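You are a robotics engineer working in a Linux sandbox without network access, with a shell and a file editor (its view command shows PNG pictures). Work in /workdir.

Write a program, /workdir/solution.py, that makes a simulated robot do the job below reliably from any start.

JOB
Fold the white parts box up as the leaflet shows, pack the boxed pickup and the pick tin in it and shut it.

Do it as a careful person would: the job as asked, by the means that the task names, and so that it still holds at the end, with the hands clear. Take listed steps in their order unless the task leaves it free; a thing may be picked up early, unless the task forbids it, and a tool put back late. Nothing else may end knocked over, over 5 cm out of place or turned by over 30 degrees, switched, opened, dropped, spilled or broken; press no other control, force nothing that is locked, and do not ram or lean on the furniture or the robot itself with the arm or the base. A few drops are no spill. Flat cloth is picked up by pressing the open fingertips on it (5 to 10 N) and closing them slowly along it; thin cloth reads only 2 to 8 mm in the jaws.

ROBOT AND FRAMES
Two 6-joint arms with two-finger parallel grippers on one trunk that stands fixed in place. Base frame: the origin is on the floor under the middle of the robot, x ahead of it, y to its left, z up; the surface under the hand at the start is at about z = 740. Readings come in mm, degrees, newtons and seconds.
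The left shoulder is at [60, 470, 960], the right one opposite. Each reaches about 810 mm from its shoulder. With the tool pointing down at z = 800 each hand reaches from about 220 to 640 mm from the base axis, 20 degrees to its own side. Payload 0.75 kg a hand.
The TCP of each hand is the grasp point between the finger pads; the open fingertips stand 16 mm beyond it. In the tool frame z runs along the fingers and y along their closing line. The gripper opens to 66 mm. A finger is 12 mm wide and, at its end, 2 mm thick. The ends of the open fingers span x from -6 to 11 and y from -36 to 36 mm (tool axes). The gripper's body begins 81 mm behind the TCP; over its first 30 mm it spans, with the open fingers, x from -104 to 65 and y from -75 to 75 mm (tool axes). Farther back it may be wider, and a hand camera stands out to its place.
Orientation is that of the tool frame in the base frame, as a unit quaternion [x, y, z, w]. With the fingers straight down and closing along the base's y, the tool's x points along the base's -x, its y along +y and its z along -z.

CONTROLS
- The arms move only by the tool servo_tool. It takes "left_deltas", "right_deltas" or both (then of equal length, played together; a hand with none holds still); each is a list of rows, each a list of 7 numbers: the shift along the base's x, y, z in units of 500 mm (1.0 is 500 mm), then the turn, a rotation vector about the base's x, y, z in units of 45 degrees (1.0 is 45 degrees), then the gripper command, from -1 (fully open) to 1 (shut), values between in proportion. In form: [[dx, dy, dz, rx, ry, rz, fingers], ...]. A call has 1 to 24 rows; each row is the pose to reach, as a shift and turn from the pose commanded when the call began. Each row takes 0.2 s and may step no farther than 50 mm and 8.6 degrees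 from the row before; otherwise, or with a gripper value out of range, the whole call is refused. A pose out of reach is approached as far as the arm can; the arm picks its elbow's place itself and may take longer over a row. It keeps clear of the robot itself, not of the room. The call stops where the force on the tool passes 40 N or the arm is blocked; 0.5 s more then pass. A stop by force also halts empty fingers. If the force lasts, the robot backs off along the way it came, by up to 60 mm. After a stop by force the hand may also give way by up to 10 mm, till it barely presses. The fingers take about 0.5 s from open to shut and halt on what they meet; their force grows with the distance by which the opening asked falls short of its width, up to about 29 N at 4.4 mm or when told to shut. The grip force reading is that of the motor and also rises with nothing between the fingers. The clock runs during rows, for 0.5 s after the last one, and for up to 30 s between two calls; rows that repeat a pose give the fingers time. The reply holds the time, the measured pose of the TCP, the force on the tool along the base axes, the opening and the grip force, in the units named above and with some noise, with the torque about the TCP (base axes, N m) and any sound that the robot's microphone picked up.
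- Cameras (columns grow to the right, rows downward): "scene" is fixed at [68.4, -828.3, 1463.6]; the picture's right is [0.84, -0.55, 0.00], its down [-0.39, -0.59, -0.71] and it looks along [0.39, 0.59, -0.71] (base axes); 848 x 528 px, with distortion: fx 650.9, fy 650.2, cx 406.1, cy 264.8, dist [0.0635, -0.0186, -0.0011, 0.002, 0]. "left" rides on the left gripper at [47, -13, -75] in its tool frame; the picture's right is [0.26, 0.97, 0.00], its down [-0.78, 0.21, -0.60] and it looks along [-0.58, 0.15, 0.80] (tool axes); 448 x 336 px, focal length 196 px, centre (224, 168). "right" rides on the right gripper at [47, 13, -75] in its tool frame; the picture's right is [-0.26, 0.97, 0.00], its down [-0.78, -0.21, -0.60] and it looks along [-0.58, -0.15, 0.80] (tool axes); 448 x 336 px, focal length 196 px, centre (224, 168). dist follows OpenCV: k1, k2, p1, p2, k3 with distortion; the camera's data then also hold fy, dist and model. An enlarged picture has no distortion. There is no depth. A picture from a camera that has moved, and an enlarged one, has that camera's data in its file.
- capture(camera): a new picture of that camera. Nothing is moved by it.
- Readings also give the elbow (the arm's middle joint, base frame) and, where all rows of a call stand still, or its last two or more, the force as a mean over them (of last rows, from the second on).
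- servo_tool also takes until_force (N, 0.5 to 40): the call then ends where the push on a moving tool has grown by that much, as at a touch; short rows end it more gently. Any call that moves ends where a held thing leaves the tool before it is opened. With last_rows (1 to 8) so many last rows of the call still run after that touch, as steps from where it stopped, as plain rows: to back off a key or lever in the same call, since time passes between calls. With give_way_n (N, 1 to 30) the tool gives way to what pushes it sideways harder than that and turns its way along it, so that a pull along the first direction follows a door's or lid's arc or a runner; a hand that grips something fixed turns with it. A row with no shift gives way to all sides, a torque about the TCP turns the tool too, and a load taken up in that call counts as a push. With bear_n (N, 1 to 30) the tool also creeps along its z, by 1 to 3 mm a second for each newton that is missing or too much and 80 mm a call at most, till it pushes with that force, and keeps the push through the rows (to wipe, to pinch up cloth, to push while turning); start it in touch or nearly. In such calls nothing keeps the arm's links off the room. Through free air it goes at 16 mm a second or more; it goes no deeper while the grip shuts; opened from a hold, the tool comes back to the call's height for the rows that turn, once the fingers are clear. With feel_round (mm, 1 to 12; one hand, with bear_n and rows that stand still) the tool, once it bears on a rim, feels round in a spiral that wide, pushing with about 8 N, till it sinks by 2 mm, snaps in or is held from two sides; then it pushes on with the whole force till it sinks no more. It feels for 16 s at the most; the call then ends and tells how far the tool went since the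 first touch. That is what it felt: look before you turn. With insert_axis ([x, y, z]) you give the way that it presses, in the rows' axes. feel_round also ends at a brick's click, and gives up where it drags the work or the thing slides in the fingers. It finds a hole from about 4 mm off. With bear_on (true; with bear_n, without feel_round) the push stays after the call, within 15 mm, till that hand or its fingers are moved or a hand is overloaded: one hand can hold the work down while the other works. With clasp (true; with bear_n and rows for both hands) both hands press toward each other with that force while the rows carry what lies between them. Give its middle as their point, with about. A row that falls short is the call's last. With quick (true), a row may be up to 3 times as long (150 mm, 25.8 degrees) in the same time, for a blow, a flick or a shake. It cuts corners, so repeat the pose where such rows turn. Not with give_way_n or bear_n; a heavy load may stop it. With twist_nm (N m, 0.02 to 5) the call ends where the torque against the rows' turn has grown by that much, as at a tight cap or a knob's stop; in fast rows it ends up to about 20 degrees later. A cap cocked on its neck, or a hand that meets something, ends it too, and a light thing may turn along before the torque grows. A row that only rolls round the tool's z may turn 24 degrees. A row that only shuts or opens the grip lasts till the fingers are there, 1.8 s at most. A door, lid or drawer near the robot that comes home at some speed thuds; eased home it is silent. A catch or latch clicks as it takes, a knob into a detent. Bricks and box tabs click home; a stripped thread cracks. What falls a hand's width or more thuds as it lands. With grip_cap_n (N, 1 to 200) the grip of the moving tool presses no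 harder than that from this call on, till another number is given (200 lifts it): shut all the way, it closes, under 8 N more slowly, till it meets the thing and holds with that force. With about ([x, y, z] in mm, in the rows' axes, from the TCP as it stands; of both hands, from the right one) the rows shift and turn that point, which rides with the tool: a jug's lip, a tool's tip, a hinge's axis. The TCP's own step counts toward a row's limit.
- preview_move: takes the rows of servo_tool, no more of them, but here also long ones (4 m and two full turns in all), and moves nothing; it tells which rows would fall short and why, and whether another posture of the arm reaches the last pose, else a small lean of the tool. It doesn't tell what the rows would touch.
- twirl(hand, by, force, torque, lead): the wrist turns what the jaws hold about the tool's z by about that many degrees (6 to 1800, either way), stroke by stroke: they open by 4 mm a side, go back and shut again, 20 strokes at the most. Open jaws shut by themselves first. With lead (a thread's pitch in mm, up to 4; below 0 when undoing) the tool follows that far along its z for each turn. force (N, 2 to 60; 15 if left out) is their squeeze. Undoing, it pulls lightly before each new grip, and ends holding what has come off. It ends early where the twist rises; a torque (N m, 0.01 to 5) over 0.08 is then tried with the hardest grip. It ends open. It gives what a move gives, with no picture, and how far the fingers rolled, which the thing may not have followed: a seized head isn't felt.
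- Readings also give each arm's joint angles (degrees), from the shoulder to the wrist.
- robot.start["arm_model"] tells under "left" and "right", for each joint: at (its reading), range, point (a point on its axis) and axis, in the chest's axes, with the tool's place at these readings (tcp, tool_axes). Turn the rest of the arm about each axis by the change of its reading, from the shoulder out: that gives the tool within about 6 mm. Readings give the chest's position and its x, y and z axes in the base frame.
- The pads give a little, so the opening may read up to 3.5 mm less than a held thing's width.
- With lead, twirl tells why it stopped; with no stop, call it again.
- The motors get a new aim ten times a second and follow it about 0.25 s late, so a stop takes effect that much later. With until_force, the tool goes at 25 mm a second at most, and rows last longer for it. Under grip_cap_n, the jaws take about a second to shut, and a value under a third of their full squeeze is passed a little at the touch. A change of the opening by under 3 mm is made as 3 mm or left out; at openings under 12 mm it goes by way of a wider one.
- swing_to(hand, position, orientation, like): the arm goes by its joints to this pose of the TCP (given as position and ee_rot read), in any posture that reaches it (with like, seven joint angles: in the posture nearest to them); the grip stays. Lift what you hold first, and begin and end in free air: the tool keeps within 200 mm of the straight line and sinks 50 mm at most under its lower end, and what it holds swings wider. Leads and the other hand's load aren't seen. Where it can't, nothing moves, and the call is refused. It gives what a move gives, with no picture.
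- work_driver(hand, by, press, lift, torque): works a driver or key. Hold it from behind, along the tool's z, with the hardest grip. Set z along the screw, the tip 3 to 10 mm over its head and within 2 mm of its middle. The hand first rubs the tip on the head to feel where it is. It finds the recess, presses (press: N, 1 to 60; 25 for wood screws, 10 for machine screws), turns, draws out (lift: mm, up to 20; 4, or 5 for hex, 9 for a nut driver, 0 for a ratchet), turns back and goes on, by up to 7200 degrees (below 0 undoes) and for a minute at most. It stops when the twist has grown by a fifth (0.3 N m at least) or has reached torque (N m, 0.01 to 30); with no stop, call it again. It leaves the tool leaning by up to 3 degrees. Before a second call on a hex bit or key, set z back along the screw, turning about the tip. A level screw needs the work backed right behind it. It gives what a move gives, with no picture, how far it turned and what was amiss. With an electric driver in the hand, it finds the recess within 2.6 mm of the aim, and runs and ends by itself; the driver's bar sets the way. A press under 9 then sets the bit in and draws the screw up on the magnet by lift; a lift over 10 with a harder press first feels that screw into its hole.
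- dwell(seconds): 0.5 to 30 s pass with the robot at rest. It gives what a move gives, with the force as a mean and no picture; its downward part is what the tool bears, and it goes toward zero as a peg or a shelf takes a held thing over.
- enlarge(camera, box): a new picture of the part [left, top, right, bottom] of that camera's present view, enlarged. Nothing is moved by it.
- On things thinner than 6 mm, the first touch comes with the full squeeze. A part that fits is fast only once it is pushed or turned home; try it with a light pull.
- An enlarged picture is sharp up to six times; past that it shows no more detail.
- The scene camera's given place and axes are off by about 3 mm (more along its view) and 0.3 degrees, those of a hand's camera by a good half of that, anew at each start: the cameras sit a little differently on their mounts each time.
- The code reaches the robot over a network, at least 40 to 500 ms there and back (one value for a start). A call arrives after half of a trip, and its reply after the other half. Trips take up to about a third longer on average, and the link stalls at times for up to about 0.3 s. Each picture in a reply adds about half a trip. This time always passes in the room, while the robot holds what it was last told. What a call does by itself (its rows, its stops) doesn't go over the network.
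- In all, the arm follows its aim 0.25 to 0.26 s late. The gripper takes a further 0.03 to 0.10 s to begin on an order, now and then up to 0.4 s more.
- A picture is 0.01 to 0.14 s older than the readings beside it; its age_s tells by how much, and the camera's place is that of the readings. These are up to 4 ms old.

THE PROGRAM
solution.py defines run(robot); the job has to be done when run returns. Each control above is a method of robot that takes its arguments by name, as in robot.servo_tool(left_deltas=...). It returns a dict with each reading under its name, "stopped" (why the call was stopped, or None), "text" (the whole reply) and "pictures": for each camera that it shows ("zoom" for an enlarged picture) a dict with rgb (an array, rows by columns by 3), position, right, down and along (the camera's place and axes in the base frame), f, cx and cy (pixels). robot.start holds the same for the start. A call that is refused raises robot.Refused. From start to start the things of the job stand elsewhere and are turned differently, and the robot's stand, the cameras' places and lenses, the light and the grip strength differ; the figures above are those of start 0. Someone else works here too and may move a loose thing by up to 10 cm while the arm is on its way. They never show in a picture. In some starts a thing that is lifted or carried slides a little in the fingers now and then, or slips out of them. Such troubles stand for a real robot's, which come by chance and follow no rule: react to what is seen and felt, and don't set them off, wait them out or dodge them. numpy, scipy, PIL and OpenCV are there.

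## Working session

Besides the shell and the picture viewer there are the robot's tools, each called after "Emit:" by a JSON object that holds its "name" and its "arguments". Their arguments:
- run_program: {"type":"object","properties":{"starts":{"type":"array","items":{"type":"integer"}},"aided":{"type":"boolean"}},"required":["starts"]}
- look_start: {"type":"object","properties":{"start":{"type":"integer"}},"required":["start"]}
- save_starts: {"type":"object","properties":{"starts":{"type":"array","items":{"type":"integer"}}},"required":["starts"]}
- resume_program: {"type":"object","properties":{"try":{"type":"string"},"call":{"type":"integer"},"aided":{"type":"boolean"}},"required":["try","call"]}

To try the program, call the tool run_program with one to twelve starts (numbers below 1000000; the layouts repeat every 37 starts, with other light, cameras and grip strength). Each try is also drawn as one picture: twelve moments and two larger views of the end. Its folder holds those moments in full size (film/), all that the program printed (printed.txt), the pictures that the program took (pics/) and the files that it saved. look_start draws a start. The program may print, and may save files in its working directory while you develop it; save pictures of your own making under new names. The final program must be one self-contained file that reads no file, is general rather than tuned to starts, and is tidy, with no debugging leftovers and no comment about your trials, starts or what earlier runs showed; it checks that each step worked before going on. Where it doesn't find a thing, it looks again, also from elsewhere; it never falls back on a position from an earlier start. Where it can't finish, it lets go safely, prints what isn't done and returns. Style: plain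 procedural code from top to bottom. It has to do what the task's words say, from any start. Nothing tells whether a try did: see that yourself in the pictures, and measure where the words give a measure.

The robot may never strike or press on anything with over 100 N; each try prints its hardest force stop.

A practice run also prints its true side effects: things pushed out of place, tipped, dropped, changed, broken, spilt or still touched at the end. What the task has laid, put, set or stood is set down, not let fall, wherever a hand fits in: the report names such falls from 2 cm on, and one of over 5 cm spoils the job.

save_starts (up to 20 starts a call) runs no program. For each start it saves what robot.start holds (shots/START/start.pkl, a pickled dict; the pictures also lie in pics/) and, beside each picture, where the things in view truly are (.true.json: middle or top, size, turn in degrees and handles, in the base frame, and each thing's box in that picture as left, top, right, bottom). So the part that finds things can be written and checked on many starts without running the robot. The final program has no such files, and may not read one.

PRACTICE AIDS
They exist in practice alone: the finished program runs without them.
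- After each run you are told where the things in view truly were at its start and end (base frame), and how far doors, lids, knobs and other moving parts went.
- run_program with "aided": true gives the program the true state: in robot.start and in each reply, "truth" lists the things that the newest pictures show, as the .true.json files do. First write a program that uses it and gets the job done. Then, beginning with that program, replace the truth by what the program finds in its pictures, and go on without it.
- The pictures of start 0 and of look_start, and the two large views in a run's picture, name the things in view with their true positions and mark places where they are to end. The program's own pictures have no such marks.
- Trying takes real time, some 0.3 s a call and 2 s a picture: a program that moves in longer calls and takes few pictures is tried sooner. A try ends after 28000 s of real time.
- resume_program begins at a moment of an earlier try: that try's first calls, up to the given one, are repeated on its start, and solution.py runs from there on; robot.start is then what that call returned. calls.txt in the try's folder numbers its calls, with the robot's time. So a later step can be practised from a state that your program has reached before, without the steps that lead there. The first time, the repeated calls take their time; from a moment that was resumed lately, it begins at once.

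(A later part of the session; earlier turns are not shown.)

```bash
cd /workdir && cat src/g_pack.py src/h_lid.py
```

```text
# ---------------------------------------------------------------- moving the things to pack

def find_item(item):
    """Look from the scene camera, then from over where the item was last seen, then all over the bench."""
    spots = [PLACES[item][:2]] if item in PLACES else []
    spots += [(x, y) for y in (150, -50, 330) for x in (380, 270, 490)]
    for picture in views(*[('left', x, y) for x, y in spots]):
        if see_item(picture, item):
            return
    raise Failed(f'the {item} is nowhere to be seen')


def grasp(place, lean, gap, up=0.):
    """The left hand's pose for an item at a place; the jaws close across the place's direction."""
    point = in_box([place[0], place[1], place[3] + 12.5 + 4 * abs(sin(lean)) + up])
    return point, turn(0, 0, place[2] - MEAN[2]) @ turn(0, lean, 0) @ DOWN, tip_of() - [0, 0, 7], gap


def room_round(item, place, points):
    """The least room, from all but the item itself, at some points (along, across, up) of a place."""
    points = np.array(points, float) @ turn(0, 0, place[2]).T + place[[0, 1, 3]]
    room = np.minimum(NOW['room'][cells(points)], card_distance(in_box(points), panel_frames(MEAN[3:17]))).min()
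    for other in set(PLACES) - {item}:
        outline = cv2.convexHull(np.float32(item_corners(other, PLACES[other])[:, :2]))
        room = min(room, *(-cv2.pointPolygonTest(outline, tuple(point[:2]), True) for point in points))
    return room


def finger_room(item, place):
    return room_round(item, place, [(0, side * across, up) for side in (1, -1) for across, up in ((37, 18), (45, 30))])


def body_room(item, place):
    outline = np.array(ITEMS[item][3])
    points = outline[::3] if item == 'tin' else outline[0] * list(itertools.product(np.linspace(-1, 1, 7), (-1, 0, 1)))
    return room_round(item, place, [(*at, 24) for at in points] + [(0, 0, 24)])


def carry_height():
    """How high an item is lifted: no higher than the walls need."""
    return 76. if angle('far side') > 5 else 34.


def ways_to_take(item):
    x, y, spin, level = PLACES[item]
    return [np.array([x, y, yaw, level]) for yaw in (range(0, 360, 20) if item == 'tin' else (spin, spin + 180))]


def plan_carry(item, goals):
    """The lean of the hand, its direction at the item and the place, of some (cost, place), that go best together."""
    takes = [(max(0, 16 - finger_room(item, take)) + abs((take[2] + 230) % 360 - 180) / 90, take) for take in ways_to_take(item)]
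    goals = [(cost, place + [0, 0, half, 0]) for cost, place in goals for half in (0, 180)]
    plans = []
    for lean in (0, 12, -12, 24, -24, 36, -36):
        def poses(place):
            return [grasp(place, lean, FULL, up) for up in ((0, carry_height()) if place[3] > BENCH else (0,))]

        (first, take), (second, goal) = easiest('left', takes, poses), easiest('left', goals, poses)
        if min(first, second) > 0:
            plans.append((min(first, second, 14) - abs(lean) / 4 + min(finger_room(item, take), 12), lean, take, goal))
    if not plans:
        raise Failed(f'the {item} is out of reach')
    log(f'  carry {item}', max(plans, key=lambda plan: plan[0]))  # DEV
    return max(plans, key=lambda plan: plan[0])[1:]


def spot_item(item, place, lean):
    """Look at an item from over a place, and from beside that if it glares or a finger hides it."""
    for offset, up in (((0, 0), 70), ((-30, 25), 90), ((-45, -20), 120)):
        point, R, tip, gap = grasp(place + [*offset, 0, 0], lean, FULL, up)
        fly('left', above('left', point, R, tip, 0), R, tip, gap)
        if see_item(photo('left'), item):
            return
    find_item(item)


def holding(item):
    return ARMS['left']['gap'] == 0 and abs(opening('left') - ITEMS[item][2]) < 5


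def stays_at(item, take):
    """Whether an item was last seen at about a place, which is then made exact."""
    shift, spin = PLACES[item] - take, (PLACES[item][2] - take[2] + 90) % 180 - 90
    shift[2] = spin if item == 'pickup' else 0
    take += shift
    return np.linalg.norm(shift) < 16


def pick_up(item, take, lean):
    """Close the jaws on an item, with a last look from close by; False if it is gone from its place."""
    spot_item(item, take, lean)
    if not stays_at(item, take):
        return False
    gap = ITEMS[item][2] + 10 if finger_room(item, take) < 3 or take[3] > BENCH else FULL
    fly('left', *grasp(take, lean, gap, 30), height=60)
    if see_item(photo('left'), item) and not stays_at(item, take):
        return False
    glide('left', line('left', *grasp(take, lean, gap), pace=7, after=line('left', *grasp(take, lean, gap, 24))))
    play({'left': line('left', *grasp(take, lean, 0), least=7)}, grip_cap_n=20)
    rep(f'took {item}', 'left', grasp(take, lean, 0)[2])  # DEV
    if holding(item):
        glide('left', line('left', *grasp(take, lean, 0, 20), pace=7))
    return holding(item)


def move_over(goal, lean):
    """Lift what the hand holds and carry it, level, to over a place."""
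    point, R, tip, _ = grasp(goal, lean, 0, carry_height())
    start, axes = tool_in_box('left', tip)
    plan = line('left', above('left', start, axes, tip, point[2]), axes, tip, 0, pace=15)
    change = solve('left', above('left', point, R, tip, 0), R, tip) - plan[-1][0]
    spin = np.degrees(np.arctan2(axes[:, 1] @ np.cross(R[:, 1], UP), axes[:, 1] @ R[:, 1]))
    spin += 360 * round((change[0] - change[5] - spin) / 360)
    for left in np.linspace(1, 0, 9)[1:]:
        via, turned = point + left * (start - point) * [1, 1, 0], turn(0, 0, -left * spin) @ R
        plan = line('left', above('left', via, turned, tip, 0), turned, tip, 0, pace=22, after=plan)
    glide('left', plan)


def set_down(item, goal, lean):
    """Lower an item at a place till it bears; False if it is lost on the way or comes down on something."""
    point, R, tip, _ = grasp(goal, lean, 0)
    move_over(goal, lean)
    if goal[3] > BENCH:
        watch('left')
    glide('left', line('left', point + 14 * UP, R, tip, 0, pace=12))
    plan = line('left', point - UP, R, tip, 0, pace=4)
    done = holding(item) and play({'left': line('left', point - UP, R, tip, 0, -2 * UP, after=plan)})
    rep('set', 'left', tip)  # DEV
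    if holding(item) and tool_in_box('left', tip)[0][2] > point[2] + 6.5:
        log('  comes down on something')  # DEV
        if goal[3] == BENCH:
            NOW['room'] = np.minimum(NOW['room'], np.linalg.norm(PLAN[..., :2] - goal[:2], axis=2) - 20)
        return False
    return done


def carry(item, places):
    """Take an item from above and set it down at one of some places; False if it moves or slips away."""
    lean, take, goal = plan_carry(item, places(item))
    try:
        done = pick_up(item, take, lean) and set_down(item, goal, lean)
    except Failed as trouble:
        print(f'carrying the {item}: {trouble}')
        log('  carry:', trouble)  # DEV
        done = False
    if holding(item) and not done:
        set_down(item, take, lean)
    point, R = tool_in_box('left', tip_of())
    play({'left': line('left', point, R, tip_of(), max(opening('left'), ITEMS[item][2] + 9), least=4)})
    play({'left': rise('left', 90)})
    if done:
        spot_item(item, goal, lean)
    else:
        find_item(item)
        find_blank()
    return done


def packed(item):
    corners = in_box(item_corners(item, PLACES[item]))
    return (np.abs(corners[:, 0]) < 76).all() and (np.abs(corners[:, 1] + 8) < 72).all() and angle('front') > 80


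def in_the_way(item, place, margin=0.):
    x, y = item_corners(item, place).T[:2] - [[work_x()], [margin]]
    return ((y < 110) & (x < 170 + margin) | (y < 182) & (np.abs(x) < 125 + margin)).any()


def free_places(item):
    """The roomiest places, with a cost, on the bench to the left of the work."""
    places = []
    for x, y, yaw in itertools.product(range(270, 610, 12), range(140, 400, 7), (0, 90)):
        place = np.array([x, y, yaw, BENCH], float)
        if x > NOW['edge'] + 55 and NOW['room'][cells(place)] > 10 and not in_the_way(item, place, 5):
            reach = max(0, np.linalg.norm(place[:2] - SHOULDER['left'][:2]) - 540)
            room = 2 * min(body_room(item, place), 12) + min(finger_room(item, place), 12)
            places.append((abs(y - 235) / 15 + abs(x - PLACES[item][0]) / 60 + reach / 4 - room, place))
    return sorted(places, key=lambda pair: pair[0])[:30]


def clear_way():
    """Stand the things to pack aside, if they lie where the blank is to be folded."""
    for item in ITEMS:
        find_item(item)
    for _ in range(12):
        blocking = [item for item in ('tin', 'pickup') if in_the_way(item, PLACES[item])]
        if not blocking:
            return
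        carry(blocking[0], free_places)
    raise Failed('the things to pack stay in the way')


def places_inside(item):
    """The roomiest places, with a cost, on the box's floor; the pickup goes along one side."""
    origin, axes = box_pose()
    spots = itertools.product((-36, 36), (-8,), (90,))
    if item == 'tin':
        spots = itertools.product((-40, 0, 40), (-42, -25, -8, 10, 26), (0, 90))
    places = [np.r_[(origin + axes @ [u, v, 0])[:2], MEAN[2] + yaw, BENCH + 2 * HALF_CARD] for u, v, yaw in spots]
    return sorted(((-min(body_room(item, place), 16) - min(finger_room(item, place), 16), place) for place in places),
                  key=lambda pair: pair[0])[:6]


def pack():
    """Set both things in the box. One that is far off is first brought nearer; one that fell in is set down anew."""
    for item in ITEMS:
        find_item(item)
        for _ in range(8):
            if not packed(item):
                find_blank()
                bring_to(PACKING)
                far = np.linalg.norm(PLACES[item][:2] - SHOULDER['left'][:2]) > 620 and PLACES[item][3] == BENCH
                laid = carry(item, free_places if far else places_inside)
                if not laid and packed(item) and max(finger_room(item, take) for take in ways_to_take(item)) > 2:
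                    carry(item, places_inside)
        if not packed(item):
            raise Failed(f'the {item} is not in the box')

# ---------------------------------------------------------------- shutting the lid

def hold_contents(hand):
    """The closed fingertips press on the packed pickup, so that the rear of the box does not rise with the lid."""
    point = in_box(item_corners('pickup', PLACES['pickup'])[1::2].mean(0))
    options = [(cost + abs(np.degrees(np.arccos(-R[2, 2])) - 36) / 2, R) for cost, R in postures(hand, point)]
    R = choose(hand, options, lambda R: [(point, R, tip_of(), 0)], frames_with(back=75, lid=25))
    touch_down(hand, point, R, lowest_tip(R), 0, 11)
    rep('  hold', hand)  # DEV


def hold_front_wall(hand):
    """The ends of the open fingers press on the outer edge of the front wall, leaning away from the lid's path."""
    point = np.array([0, 80.5, 54.5])
    options = [(abs(lean - 48) / 2, turn(-lean, 0, 0) @ turn(0, 0, yaw) @ DOWN) for lean in (42, 48, 54) for yaw in (90, -90)]
    R = choose(hand, options, lambda R: [(point, R, tip_of(), FULL)], frames_with(back=90, lid=56))
    for _ in range(3):
        touch_down(hand, point, R, lowest_tip(R), FULL, 11)
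        follow(hand, [(point, R, lowest_tip(R), FULL, -14 * UP - 2.5 * FRONTWARD)])
        _, forward_by, height = tool_in_box(hand, lowest_tip(R))[0]
        if forward_by > 76.5 and height > 45:
            return
        lift_off(hand)
    raise Failed(f'the {hand} hand slips off the front wall')


def raise_lid(hand):
    """Take the flap by its faces and swing the lid up, pulled straight so that the back wall's crease gives."""
    now = np.array([angle('back'), angle('lid'), angle('flap')])
    goal = np.array([min(74, 137 - now[2]), 10, now[2] - 12])

    def pose(option, part, gap, pull=0., away=0.):
        back, lid, flap = now + part * (goal - now)
        frames = frames_with(back=back, lid=lid, flap=flap)
        axes, shift = frames['flap']
        R = leaning(-FRONTWARD, option[0], 90 - back - lid - flap, option[1])
        return axes @ [0, -303 - away, 0] + shift, R, tip_of(), gap, -pull * frames['lid'][0][:, 1]

    option = choose(hand, SIDEWAYS, lambda option: [pose(option, part, 30)[:4] for part in (0, .25, .5, .75, 1)])
    fly(hand, *pose(option, 0, 36, 0, 40)[:4], check=True)
    follow(hand, [pose(option, 0, 36, 0, 12), pose(option, 0, 28), pose(option, 0, 0)], grip_cap_n=14)
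    if play({hand: through(hand, [pose(option, part, 0, 3) for part in np.r_[1:8, 6:2:-1] / 7], 10)}):
        play({hand: through(hand, [pose(option, 3 / 7, 44)], 10)})
    point, R = tool_in_box(hand, tip_of())
    play({hand: line(hand, above(hand, point - 70 * R[:, 2], R, tip_of(), 0), R, tip_of(), 44, pace=14)})
    measure(hand, back=(-2, 32, 56), lid=(-8, 0, max(28, now[1])), flap=(20, now[2] - 3, now[2] + 8))


def push_lid_over(hand):
    """One fingertip pushes the lid over from behind, and the other comes to back the rear wall."""
    def pose(option, back, lid, along, force=0., off=0.):
        axes, shift = frames_with(back=back, lid=lid)['lid']
        point = axes @ [0, -134 - along, -HALF_CARD] + shift - off * FRONTWARD
        across, up = point[1] + 83.1, point[2] - 30
        if back < 90:
            lean, gap = 52, np.interp(back, [45, 75], [0, FULL]) * (along > 20)
        else:
            lean, gap = min(55, np.degrees(np.arctan2(up, across))), min(FULL, np.hypot(up, across))
        return point, leaning(-FRONTWARD, option[0], lean, option[1]), tip_of(gap, option[0]), gap, force * axes[:, 2]

    now = angle('back'), angle('lid')
    stages = [(35, 18, 124, .5), (50, 22, 115, .7), (64, 25, 90, 1), (78, 28, 62, 1.3), (90, 32, 46, 2), (90, 44, 42, 2)]
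    stages = [stage for stage in stages if sum(stage[:2]) > sum(now) + 10]
    if now[0] < 80 and now[1] > 30:      # bent any further, the lid would set its wings on the ears: push at its crease
        stages = [(back, now[1], 4, 3) for back in (60, 70, 80, 89) if back > now[0]] + [(90, now[1], 18, 1)]
    stages.append((90, max(56, now[1]), 42, 2))
    along = min(128, stages[0][2] + 10)
    stages = [(*now, along, 0, 45), (*now, along, 0, 10)] + stages
    option = choose(hand, SIDEWAYS, lambda option: [pose(option, *stage)[:4] for stage in stages[::2] + stages[-1:]],
                    frames_with(back=90, lid=90))
    fly(hand, *pose(option, *stages[0])[:4], height=150)
    follow(hand, [pose(option, *stage) for stage in stages[1:]])
    point, _, tip = pose(option, *stages[-1])[:3]
    reached = tool_in_box(hand, tip)[0]
    if np.linalg.norm(reached - point) > 15 or reached[2] > point[2] + 8:
        raise Failed('the lid does not go over')
    expect([FOLD['back'], FOLD['lid']], [90.5, 92 - np.degrees(np.arctan2(reached[2] - 53.9, reached[1] + 81.6))], 1.5)


def tuck_flap(hand):
    """One fingertip bends the flap under and the other bears on the lid; they bring it down and press it home."""
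    def tuck(option, lid, flap, along, force=0., off=0., wide=False):
        frames = frames_with(back=90, lid=lid, flap=flap)
        axes, shift = frames['flap']
        point = axes @ [0, -287 - along, -HALF_CARD - off] + shift
        corner = axes @ [0, -287, 0] + shift - point
        across, top = unit([0, -1, 1]), -frames['lid'][0][:, 2]
        gap = 46 if wide else max(corner @ across + 3, (corner @ top + 2.5) / (across @ top))
        return point, leaning(FRONTWARD, option[0], 45, option[1]), tip_of(gap, -option[0]), gap, force * axes[:, 2]

    def press(option, lid, lean, gap, force=0.):
        axes, shift = frames_with(back=90, lid=lid)['lid']
        point = axes @ [0, -270, -HALF_CARD] + shift
        return point, leaning(FRONTWARD, option[0], lean, option[1]), tip_of(gap, option[0]), gap, force * axes[:, 2]

    def reach(pose):
        follow(hand, [pose])
        if np.linalg.norm(tool_in_box(hand, pose[2])[0] - pose[0]) > 10:
            raise Failed('the flap does not go in')

    option = choose(hand, SIDEWAYS, lambda option: [tuck(option, 54, 110, 28)[:4], tuck(option, 82, 110, 15)[:4],
                                                    press(option, 90, 10, FULL)[:4]], least=-8)
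    lift_off(hand)
    point, R = tuck(option, 54, angle('flap'), 28, 0, 25, True)[:2]
    way = [(115, 78, tool_in_box(hand, tip_of())[1]), (150, 95, R), (140, point[2] + 10, R)]
    glide(hand, through(hand, [(np.array([0., v, z]), axes, tip_of(), 0, NO_PUSH) for v, z, axes in way], 14))
    if not look([close_up(), photo(hand)], 6) or angle('back') + angle('lid') < 133:
        raise Failed('the lid does not go over')
    lid, fold = angle('back') + angle('lid') - 89, angle('flap')
    follow(hand, [tuck(option, lid, fold, 28, 0, 25, True)])
    follow(hand, [tuck(option, lid, flap, 28, 2, 0, True) for flap in np.linspace(fold, 111, 4)[1:]])
    follow(hand, [tuck(option, lid, 111, 28, 2), tuck(option, max(62, lid), 110, 27, 2)])
    for _ in range(4):      # the box slides back till the other hand bears it
        before = MEAN[:2].copy()
        reach(tuck(option, 67, 110, 26, 2))
        expect([FOLD['back'], FOLD['lid'], FOLD['flap']], [88, 69, 105], [2, 4, 8])
        look([close_up(), photo(hand)], 6, {'lid': (60, 76), 'flap': (76, 124)})
        if np.linalg.norm(MEAN[:2] - before) < 3:
            break
    for lid, along in ((71, 25), (76, 21), (82, 15)):
        reach(tuck(option, lid, 110, along, 2))
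    way = [press(option, *stage) for stage in ((81, 25, 28), (81, 10, 32), (82, 10, FULL), (86, 10, FULL, 2), (90, 10, FULL, 4))]
    follow(hand, way)
    expect([FOLD['back'], FOLD['lid'], FOLD['flap']], [88, 93, 87], 1.5)
    NOW['tucked'] = tool_in_box(hand, way[-1][2])[0][2] < 54      # only with its flap inside does the lid sink between the walls


def contents_show():
    """Whether the colours of the packed things show from over the box."""
    origin, axes = box_pose()
    picture = view_from('left', np.array([-30., 100, 210])) or view_from('left', np.array([-60., 140, 210]))
    if not picture:
        raise Failed('the left hand cannot look at the lid')
    park('left')
    region = np.zeros(picture['grey'].shape, np.uint8)
    corners = origin + np.array([(-100, -100, 20), (100, -100, 20), (100, 110, 20), (-100, 110, 20)]) @ axes.T
    cv2.fillConvexPoly(region, np.int32(project(picture, corners)), 1)
    log('  contents', [int((coloured(picture, ITEMS[item][0], .1) & region).sum()) for item in ITEMS]); keep('contents', picture['rgb'])  # DEV
    return any((coloured(picture, ITEMS[item][0], .1) & region).sum() > 300 for item in ITEMS)


def lid_is_slack():
    """Whether the back wall still lies, or its crease is less broken than the lid's, which would then take all the fold."""
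    return angle('back') < max(12, min(angle('lid') - 5, 22))


def close_lid():
    if lid_is_slack():
        hold_contents('left')
        for _ in range(3):
            if lid_is_slack():
                raise_lid('right')
        lift_off('left')
    if lid_is_slack():
        raise Failed('the lid does not come up')
    hold_front_wall('left')
    checkpoint('raised')  # DEV
    NOW['tucked'] = False
    try:
        push_lid_over('right')
        tuck_flap('left')
    except Failed as trouble:
        print(f'closing the lid: {trouble}')
        log('  closing:', trouble)  # DEV
    let_go()


def shut():
    """Close the lid, and see that it does not spring open again."""
    if angle('back') + angle('lid') < 12:
        bring_to(LID_WORK)
    if angle('back') + angle('lid') < 172:
        close_lid()
    if contents_show():
        expect([FOLD['back'], FOLD['lid']], [44, 22], 5)
        raise Failed('the lid does not stay shut')
    if not NOW['tucked']:
        raise Failed('the lid is down, but its flap is not tucked in')
```

Emit:
{"name": "run_program", "arguments": {"starts": [34,71,60,90,83,76,79,32,98,104,105,110], "aided": true}}

```text
start 34: the program ran to its end; ended at 2916 s after 1259 calls; force stops 3, the hardest at 40 N; side effects: none; picture: runs/080_start34/film.png
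truly, at the start (base frame, mm): white parts box middle [274.0, -198.0, 741.0], turned -149.0 degrees; boxed pickup middle [546.0, 23.0, 750.0], turned -62.0 degrees; white parts box inside top [275.0, -200.0, 743.0], turned -149.0 degrees; leaflet middle [597.0, -274.0, 873.0], turned -78.0 degrees; white parts box lid middle [383.0, -377.0, 741.0], turned to 0.0 degrees (shut 90.0, open 0.0); white parts box back wall middle [330.0, -290.0, 741.0], turned to -0.0 degrees (shut 90.0, open 0.0); white parts box left lid wing middle [472.0, -327.0, 741.0], turned to 0.0 degrees (shut 90.0, open 0.0); white parts box left back ear middle [425.0, -231.0, 741.0], turned to 0.0 degrees (shut 90.0, open 0.0); wiring chart middle [636.0, 550.0, 873.0], turned -90.0 degrees; white parts box lid flap middle [434.0, -461.0, 741.0], turned to 0.0 degrees (shut 90.0, open 0.0); white parts box right lid wing middle [298.0, -433.0, 741.0], turned to 0.0 degrees (shut 90.0, open 0.0); white parts box right back ear middle [234.0, -348.0, 741.0], turned to 0.0 degrees (shut 90.0, open 0.0); white parts box left side middle [370.0, -140.0, 741.0], turned to 0.0 degrees (shut 90.0, open 0.0); white parts box right side middle [178.0, -257.0, 741.0], turned to 0.0 degrees (shut 90.0, open 0.0); red jack plug middle [323.0, 377.0, 747.0], turned -90.0 degrees; white parts box front wall middle [219.0, -107.0, 741.0], turned to -0.0 degrees (shut 90.0, open 0.0)
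truly, at the end (base frame, mm): white parts box middle [348.0, -34.0, 741.0], turned 179.0 degrees; white parts box inside top [348.0, -36.0, 743.0], turned 179.0 degrees; bush nut middle [191.0, -705.0, 753.0], turned -90.0 degrees; bush nut middle [191.0, -747.0, 753.0], turned -90.0 degrees; red jack plug middle [323.0, 377.0, 747.0], turned -90.0 degrees; bush nut middle [191.0, -789.0, 753.0], turned -90.0 degrees; peg board middle [174.0, -810.0, 749.0], turned -90.0 degrees; green power plug middle [333.0, 302.0, 745.0], turned -90.0 degrees; green power lead middle [240.0, 271.0, 743.0]; green power plug middle [333.0, 238.0, 745.0], turned -90.0 degrees; wiring chart middle [636.0, 550.0, 873.0], turned -90.0 degrees; machine head middle [176.0, -983.0, 759.0], turned 90.0 degrees; machine head middle [176.0, -1038.0, 759.0], turned 90.0 degrees
truly, parts that move: white parts box lid turns from 90 (shut) to 0 (open) degrees: 0 at the start, -0.3 to 94.6 on the way, 94.6 at the end; white parts box back wall turns from 90 (shut) to 0 (open) degrees: -0 at the start, -0.1 to 90.6 on the way, 87.7 at the end; white parts box left lid wing turns from 90 (shut) to 0 (open) degrees: 0 at the start, 0 to 172 on the way, 94.3 at the end; white parts box left back ear turns from 90 (shut) to 0 (open) degrees: 0 at the start, -48.5 to 172 on the way, 89.5 at the end; white parts box lid flap turns from 90 (shut) to 0 (open) degrees: 0 at the start, 0 to 111.1 on the way, 85.1 at the end; white parts box right lid wing turns from 90 (shut) to 0 (open) degrees: 0 at the start, 0 to 172 on the way, 91.8 at the end; white parts box right back ear turns from 90 (shut) to 0 (open) degrees: 0 at the start, -49.6 to 172 on the way, 89.5 at the end; white parts box left side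 turns from 90 (shut) to 0 (open) degrees: 0 at the start, 0 to 154.5 on the way, 90.2 at the end
Trying to turn in the near front ear: the box is not where it was.
Trying to close the front wall: the left hand was stopped on its way.
Trying to raise the far wing: the right hand cannot reach its work.
Trying to raise the far wing: the right hand cannot reach its work.
The box is folded, packed and shut.

start 71: the program ran to its end; ended at 2365 s after 1013 calls; force stops 3, the hardest at 40 N; side effects: none; picture: runs/080_start71/film.png
truly, at the start (base frame, mm): white parts box middle [274.0, -198.0, 741.0], turned -149.0 degrees; boxed pickup middle [546.0, 23.0, 750.0], turned -62.0 degrees; white parts box inside top [275.0, -200.0, 743.0], turned -149.0 degrees; pick tin middle [370.0, 66.0, 749.0], turned -158.0 degrees; white parts box left front ear middle [314.0, -48.0, 741.0], turned to -0.0 degrees (shut 90.0, open 0.0); white parts box lid middle [383.0, -377.0, 741.0], turned to 0.0 degrees (shut 90.0, open 0.0); white parts box lid flap middle [434.0, -461.0, 741.0], turned to 0.0 degrees (shut 90.0, open 0.0); leaflet middle [597.0, -274.0, 873.0], turned -78.0 degrees; white parts box left lid wing middle [472.0, -327.0, 741.0], turned to 0.0 degrees (shut 90.0, open 0.0); white parts box right lid wing middle [298.0, -433.0, 741.0], turned to 0.0 degrees (shut 90.0, open 0.0); white parts box back wall middle [330.0, -290.0, 741.0], turned to -0.0 degrees (shut 90.0, open 0.0); white parts box left side middle [370.0, -140.0, 741.0], turned to 0.0 degrees (shut 90.0, open 0.0); white parts box left back ear middle [425.0, -231.0, 741.0], turned to 0.0 degrees (shut 90.0, open 0.0); white parts box right back ear middle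 [234.0, -348.0, 741.0], turned to 0.0 degrees (shut 90.0, open 0.0); white parts box inner wall middle [189.0, -58.0, 741.0], turned to -0.0 degrees (shut 90.0, open 0.0); white parts box wall top middle [204.0, -82.0, 741.0], turned to -0.0 degrees (shut 90.0, open 0.0)
truly, at the end (base frame, mm): white parts box middle [353.0, -43.0, 741.0], turned 178.0 degrees; white parts box inside top [353.0, -44.0, 743.0], turned 178.0 degrees; red jack plug middle [323.0, 377.0, 747.0], turned -90.0 degrees; green power plug middle [333.0, 302.0, 745.0], turned -90.0 degrees; green power lead middle [240.0, 271.0, 743.0]; green power plug middle [333.0, 238.0, 745.0], turned -90.0 degrees; bush nut middle [191.0, -705.0, 753.0], turned -90.0 degrees; bush nut middle [191.0, -747.0, 753.0], turned -90.0 degrees; wiring chart middle [636.0, 550.0, 873.0], turned -90.0 degrees; bush nut middle [191.0, -789.0, 753.0], turned -90.0 degrees; white parts box back wall middle [350.0, -125.0, 767.0], turned to 87.7 degrees (shut 90.0, open 0.0); white parts box right back ear middle [292.0, -119.0, 767.0], turned to 89.8 degrees (shut 90.0, open 0.0); peg board middle [174.0, -810.0, 749.0], turned -90.0 degrees; leaflet middle [643.0, -266.0, 873.0], turned -88.0 degrees
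truly, parts that move: white parts box left front ear turns from 90 (shut) to 0 (open) degrees: -0 at the start, -45.9 to 172 on the way, 89.6 at the end; white parts box lid turns from 90 (shut) to 0 (open) degrees: 0 at the start, -0.2 to 94.7 on the way, 94.7 at the end; white parts box lid flap turns from 90 (shut) to 0 (open) degrees: 0 at the start, 0 to 115.1 on the way, 85.1 at the end; white parts box left lid wing turns from 90 (shut) to 0 (open) degrees: 0 at the start, 0 to 172 on the way, 91.6 at the end; white parts box right lid wing turns from 90 (shut) to 0 (open) degrees: 0 at the start, 0 to 172 on the way, 92.9 at the end; white parts box back wall turns from 90 (shut) to 0 (open) degrees: -0 at the start, -0.2 to 90.5 on the way, 87.7 at the end; white parts box left side turns from 90 (shut) to 0 (open) degrees: 0 at the start, 0 to 153.9 on the way, 90.4 at the end; white parts box left back ear turns from 90 (shut) to 0 (open) degrees: 0 at the start, -46.2 to 172 on the way, 89.7 at the end
Trying to turn in the near front ear: the right hand was stopped as it pressed.
The box is folded, packed and shut.

start 60: the program ran to its end; ended at 1630 s after 708 calls; force stops 2, the hardest at 40 N; side effects: none; picture: runs/080_start60/film.png
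truly, at the start (base frame, mm): white parts box middle [397.0, -102.0, 741.0], turned 179.0 degrees; boxed pickup middle [383.0, 270.0, 750.0], turned -114.0 degrees; white parts box inside top [397.0, -104.0, 743.0], turned 179.0 degrees; pick tin middle [516.0, 239.0, 749.0], turned 179.0 degrees; white parts box inner wall middle [401.0, 62.0, 741.0], turned to -0.0 degrees (shut 90.0, open 0.0); white parts box right front ear middle [288.0, 8.0, 741.0], turned to -0.0 degrees (shut 90.0, open 0.0); white parts box wall top middle [401.0, 34.0, 741.0], turned to -0.0 degrees (shut 90.0, open 0.0); white parts box right side middle [285.0, -100.0, 741.0], turned to -0.0 degrees (shut 90.0, open 0.0); white parts box front wall middle [400.0, 5.0, 741.0], turned to -0.0 degrees (shut 90.0, open 0.0); white parts box right back ear middle [283.0, -206.0, 741.0], turned to 0.0 degrees (shut 90.0, open 0.0); white parts box back wall middle [395.0, -209.0, 741.0], turned to -0.0 degrees (shut 90.0, open 0.0); white parts box left front ear middle [512.0, 3.0, 741.0], turned to -0.0 degrees (shut 90.0, open 0.0); green power lead middle [390.0, 421.0, 743.0]; white parts box right lid wing middle [291.0, -312.0, 741.0], turned to 0.0 degrees (shut 90.0, open 0.0); green power plug middle [483.0, 388.0, 745.0], turned -90.0 degrees; white parts box left side middle [510.0, -105.0, 741.0], turned to 0.0 degrees (shut 90.0, open 0.0)
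truly, at the end (base frame, mm): white parts box middle [394.0, -48.0, 741.0], turned 179.0 degrees; white parts box inside top [394.0, -50.0, 743.0], turned 179.0 degrees; bush nut middle [341.0, -555.0, 753.0], turned -90.0 degrees; green power lead middle [390.0, 421.0, 743.0]; bush nut middle [341.0, -597.0, 753.0], turned -90.0 degrees; bush nut middle [341.0, -639.0, 753.0], turned -90.0 degrees; red jack plug middle [473.0, 527.0, 747.0], turned -90.0 degrees; green power plug middle [483.0, 452.0, 745.0], turned -90.0 degrees; peg board middle [324.0, -660.0, 749.0], turned -90.0 degrees; green power plug middle [483.0, 388.0, 745.0], turned -90.0 degrees; white parts box right back ear middle [335.0, -125.0, 767.0], turned to 89.5 degrees (shut 90.0, open 0.0); white parts box back wall middle [393.0, -131.0, 767.0], turned to 87.7 degrees (shut 90.0, open 0.0); machine head middle [326.0, -833.0, 759.0], turned 90.0 degrees
truly, parts that move: white parts box inner wall turns from 90 (shut) to 0 (open) degrees: -0 at the start, -0.3 to 109.5 on the way, 85.7 at the end; white parts box right front ear turns from 90 (shut) to 0 (open) degrees: -0 at the start, -54 to 172 on the way, 89.6 at the end; white parts box wall top turns from 90 (shut) to 0 (open) degrees: -0 at the start, -0 to 97.2 on the way, 93.5 at the end; white parts box right side turns from 90 (shut) to 0 (open) degrees: -0 at the start, -0 to 156 on the way, 89.7 at the end; white parts box front wall turns from 90 (shut) to 0 (open) degrees: -0 at the start, -0.2 to 90.6 on the way, 89.5 at the end; white parts box right back ear turns from 90 (shut) to 0 (open) degrees: 0 at the start, -54.3 to 172 on the way, 89.5 at the end; white parts box back wall turns from 90 (shut) to 0 (open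) degrees: -0 at the start, -0.4 to 90.6 on the way, 87.7 at the end; white parts box left front ear turns from 90 (shut) to 0 (open) degrees: -0 at the start, -49.1 to 172 on the way, 89.6 at the end
The box is folded, packed and shut.

start 90: the program ran to its end; ended at 2896 s after 1442 calls; force stops 2, the hardest at 40 N; side effects: none; picture: runs/080_start90/film.png
truly, at the start (base frame, mm): white parts box middle [352.0, -209.0, 741.0], turned 167.0 degrees; boxed pickup middle [461.0, 70.0, 750.0], turned -19.0 degrees; white parts box inside top [352.0, -210.0, 743.0], turned 167.0 degrees; pick tin middle [493.0, 163.0, 749.0], turned -167.0 degrees; green power plug middle [383.0, 238.0, 745.0], turned -90.0 degrees; white parts box inner wall middle [388.0, -48.0, 741.0], turned to -0.0 degrees (shut 90.0, open 0.0); green power lead middle [290.0, 271.0, 743.0]; white parts box front wall middle [376.0, -104.0, 741.0], turned to -0.0 degrees (shut 90.0, open 0.0); white parts box right side middle [243.0, -184.0, 741.0], turned to -0.0 degrees (shut 90.0, open 0.0); white parts box right front ear middle [266.0, -79.0, 741.0], turned to -0.0 degrees (shut 90.0, open 0.0); white parts box wall top middle [382.0, -76.0, 741.0], turned to -0.0 degrees (shut 90.0, open 0.0); green power plug middle [383.0, 302.0, 745.0], turned -90.0 degrees; white parts box back wall middle [329.0, -313.0, 741.0], turned to -0.0 degrees (shut 90.0, open 0.0); white parts box right back ear middle [220.0, -289.0, 741.0], turned to 0.0 degrees (shut 90.0, open 0.0); white parts box left side middle [462.0, -233.0, 741.0], turned to 0.0 degrees (shut 90.0, open 0.0); white parts box left front ear middle [485.0, -128.0, 741.0], turned to -0.0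 degrees (shut 90.0, open 0.0)
truly, at the end (base frame, mm): white parts box middle [398.0, -48.0, 741.0], turned 177.0 degrees; white parts box inside top [398.0, -50.0, 743.0], turned 177.0 degrees; red jack plug middle [373.0, 377.0, 747.0], turned -90.0 degrees; green power plug middle [393.0, 306.0, 746.0], turned -91.0 degrees; green power lead middle [299.0, 278.0, 743.0]; bush nut middle [241.0, -705.0, 753.0], turned -90.0 degrees; green power plug middle [389.0, 248.0, 745.0], turned -88.0 degrees; bush nut middle [241.0, -747.0, 753.0], turned -90.0 degrees; bush nut middle [241.0, -789.0, 753.0], turned -90.0 degrees; peg board middle [224.0, -810.0, 749.0], turned -90.0 degrees; white parts box right back ear middle [335.0, -123.0, 767.0], turned to 90.0 degrees (shut 90.0, open 0.0); white parts box back wall middle [393.0, -131.0, 767.0], turned to 87.6 degrees (shut 90.0, open 0.0); wiring chart middle [686.0, 550.0, 873.0], turned -90.0 degrees
truly, parts that move: white parts box inner wall turns from 90 (shut) to 0 (open) degrees: -0 at the start, -0.1 to 107.4 on the way, 86.1 at the end; white parts box front wall turns from 90 (shut) to 0 (open) degrees: -0 at the start, -0.2 to 90.6 on the way, 89.5 at the end; white parts box right side turns from 90 (shut) to 0 (open) degrees: -0 at the start, -0 to 157.2 on the way, 89.6 at the end; white parts box right front ear turns from 90 (shut) to 0 (open) degrees: -0 at the start, -57.1 to 172 on the way, 89.6 at the end; white parts box wall top turns from 90 (shut) to 0 (open) degrees: -0 at the start, -0.2 to 98.1 on the way, 93.1 at the end; white parts box back wall turns from 90 (shut) to 0 (open) degrees: -0 at the start, -1.1 to 90.5 on the way, 87.6 at the end; white parts box right back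 ear turns from 90 (shut) to 0 (open) degrees: 0 at the start, -28.5 to 172 on the way, 90 at the end; white parts box left side turns from 90 (shut) to 0 (open) degrees: 0 at the start, 0 to 154.8 on the way, 89.6 at the end
Trying to pack the box: the tin is not in the box.
Trying to pack the box: the tin is not in the box.
Trying to pack the box: the tin is not in the box.
The box is folded, packed and shut.

start 83: the program ran to its end; ended at 1968 s after 956 calls; force stops 0; side effects: none; picture: runs/080_start83/film.png
truly, at the start (base frame, mm): white parts box middle [406.0, -213.0, 741.0], turned -171.0 degrees; boxed pickup middle [608.0, 135.0, 750.0], turned -8.0 degrees; white parts box inside top [406.0, -215.0, 743.0], turned -171.0 degrees; pick tin middle [423.0, 111.0, 749.0], turned -96.0 degrees; white parts box back wall middle [423.0, -319.0, 741.0], turned to -0.0 degrees (shut 90.0, open 0.0); white parts box left side middle [517.0, -196.0, 741.0], turned to 0.0 degrees (shut 90.0, open 0.0); white parts box left back ear middle [533.0, -301.0, 741.0], turned to 0.0 degrees (shut 90.0, open 0.0); white parts box front wall middle [389.0, -107.0, 741.0], turned to -0.0 degrees (shut 90.0, open 0.0); white parts box right side middle [295.0, -231.0, 741.0], turned to -0.0 degrees (shut 90.0, open 0.0); white parts box right back ear middle [312.0, -336.0, 741.0], turned to 0.0 degrees (shut 90.0, open 0.0); white parts box left front ear middle [500.0, -89.0, 741.0], turned to -0.0 degrees (shut 90.0, open 0.0); white parts box lid middle [439.0, -420.0, 741.0], turned to 0.0 degrees (shut 90.0, open 0.0); white parts box wall top middle [385.0, -79.0, 741.0], turned to -0.0 degrees (shut 90.0, open 0.0); white parts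 box left lid wing middle [540.0, -407.0, 741.0], turned to 0.0 degrees (shut 90.0, open 0.0); white parts box inner wall middle [380.0, -51.0, 741.0], turned to -0.0 degrees (shut 90.0, open 0.0); white parts box right front ear middle [279.0, -124.0, 741.0], turned to -0.0 degrees (shut 90.0, open 0.0)
truly, at the end (base frame, mm): white parts box middle [379.0, -40.0, 741.0], turned 178.0 degrees; boxed pickup middle [608.0, 135.0, 750.0], turned -8.0 degrees; white parts box inside top [379.0, -42.0, 743.0], turned 178.0 degrees; pick tin middle [421.0, 233.0, 749.0], turned 54.0 degrees; white parts box lid flap middle [370.0, -347.0, 742.0], turned to 0.1 degrees (shut 90.0, open 0.0); red jack plug middle [473.0, 427.0, 747.0], turned -90.0 degrees; green power lead middle [390.0, 321.0, 743.0]; bush nut middle [341.0, -655.0, 753.0], turned -90.0 degrees; green power plug middle [483.0, 352.0, 745.0], turned -90.0 degrees; bush nut middle [341.0, -697.0, 753.0], turned -90.0 degrees; white parts box right lid wing middle [271.0, -250.0, 742.0], turned to 0.2 degrees (shut 90.0, open 0.0); white parts box lid middle [373.0, -250.0, 742.0], turned to -0.1 degrees (shut 90.0, open 0.0); green power plug middle [483.0, 288.0, 745.0], turned -90.0 degrees; bush nut middle [341.0, -739.0, 753.0], turned -90.0 degrees; white parts box left lid wing middle [474.0, -256.0, 742.0], turned to 0.1 degrees (shut 90.0, open 0.0); peg board middle [324.0, -760.0, 749.0], turned -90.0 degrees
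truly, parts that move: white parts box back wall turns from 90 (shut) to 0 (open) degrees: -0 at the start, -0.1 to 0.2 on the way, 0.1 at the end; white parts box left side turns from 90 (shut) to 0 (open) degrees: 0 at the start, 0 to 157.1 on the way, 87.9 at the end; white parts box left back ear turns from 90 (shut) to 0 (open) degrees: 0 at the start, -56.7 to 172 on the way, 92.6 at the end; white parts box front wall turns from 90 (shut) to 0 (open) degrees: -0 at the start, -0.2 to 15.7 on the way, 1.4 at the end; white parts box right side turns from 90 (shut) to 0 (open) degrees: -0 at the start, -0 to 154.6 on the way, 89.1 at the end; white parts box right back ear turns from 90 (shut) to 0 (open) degrees: 0 at the start, -48.8 to 172 on the way, 89.7 at the end; white parts box left front ear turns from 90 (shut) to 0 (open) degrees: -0 at the start, -56.4 to 172 on the way, 94.2 at the end; white parts box lid turns from 90 (shut) to 0 (open) degrees: 0 at the start, -0.2 to 0.1 on the way, -0.1 at the end
Trying to close the front wall: the front wall does not stay bent.
Trying to close the front wall: the front wall does not stay bent.
Trying to close the front wall: the front wall does not stay bent.
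Trying to close the front wall: the front wall does not stay bent.
Not done: close the front wall, raise the near wing, raise the far wing, raise the flap, pack the box, shut the lid

start 76: the program ran to its end; ended at 1684 s after 742 calls; force stops 1, the hardest at 40 N; side effects: none; picture: runs/080_start76/film.png
truly, at the start (base frame, mm): white parts box middle [472.0, -159.0, 741.0], turned 171.0 degrees; boxed pickup middle [593.0, 163.0, 750.0], turned 171.0 degrees; white parts box inside top [472.0, -160.0, 743.0], turned 171.0 degrees; pick tin middle [315.0, 100.0, 749.0], turned -12.0 degrees; white parts box right side middle [361.0, -141.0, 741.0], turned to -0.0 degrees (shut 90.0, open 0.0); white parts box right back ear middle [344.0, -246.0, 741.0], turned to 0.0 degrees (shut 90.0, open 0.0); white parts box right front ear middle [379.0, -35.0, 741.0], turned to -0.0 degrees (shut 90.0, open 0.0); white parts box back wall middle [455.0, -265.0, 741.0], turned to -0.0 degrees (shut 90.0, open 0.0); white parts box right lid wing middle [338.0, -352.0, 741.0], turned to 0.0 degrees (shut 90.0, open 0.0); white parts box front wall middle [489.0, -53.0, 741.0], turned to -0.0 degrees (shut 90.0, open 0.0); white parts box wall top middle [494.0, -24.0, 741.0], turned to -0.0 degrees (shut 90.0, open 0.0); white parts box inner wall middle [498.0, 4.0, 741.0], turned to -0.0 degrees (shut 90.0, open 0.0); white parts box lid middle [438.0, -365.0, 741.0], turned to 0.0 degrees (shut 90.0, open 0.0); green power plug middle [433.0, 338.0, 745.0], turned -90.0 degrees; green power lead middle [340.0, 371.0, 743.0]; white parts box left side middle [583.0, -177.0, 741.0], turned to 0.0 degrees (shut 90.0, open 0.0)
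truly, at the end (base frame, mm): white parts box middle [385.0, -10.0, 741.0], turned 178.0 degrees; boxed pickup middle [593.0, 163.0, 750.0], turned 171.0 degrees; white parts box inside top [385.0, -12.0, 743.0], turned 178.0 degrees; pick tin middle [315.0, 230.0, 749.0], turned 47.0 degrees; bush nut middle [291.0, -605.0, 753.0], turned -90.0 degrees; red jack plug middle [423.0, 477.0, 747.0], turned -90.0 degrees; green power lead middle [340.0, 371.0, 743.0]; bush nut middle [291.0, -647.0, 753.0], turned -90.0 degrees; green power plug middle [433.0, 402.0, 745.0], turned -90.0 degrees; bush nut middle [291.0, -689.0, 753.0], turned -90.0 degrees; green power plug middle [433.0, 338.0, 745.0], turned -90.0 degrees; peg board middle [274.0, -710.0, 749.0], turned -90.0 degrees; white parts box lid flap middle [373.0, -316.0, 746.0], turned to 0.5 degrees (shut 90.0, open 0.0); white parts box right lid wing middle [275.0, -218.0, 745.0], turned to 0.6 degrees (shut 90.0, open 0.0); machine head middle [276.0, -883.0, 759.0], turned 90.0 degrees; white parts box lid middle [377.0, -219.0, 744.0], turned to -1.0 degrees (shut 90.0, open 0.0)
truly, parts that move: white parts box right side turns from 90 (shut) to 0 (open) degrees: -0 at the start, -0 to 158.1 on the way, 91 at the end; white parts box right back ear turns from 90 (shut) to 0 (open) degrees: 0 at the start, -59.5 to 172 on the way, 95 at the end; white parts box right front ear turns from 90 (shut) to 0 (open) degrees: -0 at the start, -59.3 to 172 on the way, 89.4 at the end; white parts box back wall turns from 90 (shut) to 0 (open) degrees: -0 at the start, -0.3 to 12.9 on the way, 1.9 at the end; white parts box right lid wing turns from 90 (shut) to 0 (open) degrees: 0 at the start, 0 to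 0.6 on the way, 0.6 at the end; white parts box front wall turns from 90 (shut) to 0 (open) degrees: -0 at the start, -0.2 to 90.6 on the way, 52.2 at the end; white parts box wall top turns from 90 (shut) to 0 (open) degrees: -0 at the start, -3.9 to 60.7 on the way, 34.1 at the end; white parts box inner wall turns from 90 (shut) to 0 (open) degrees: -0 at the start, -0.2 to 134.6 on the way, 80 at the end
Trying to close the front wall: the left hand was stopped.
Trying to close the front wall: the left hand was stopped on its way.
Trying to close the front wall: the left hand was stopped on its way.
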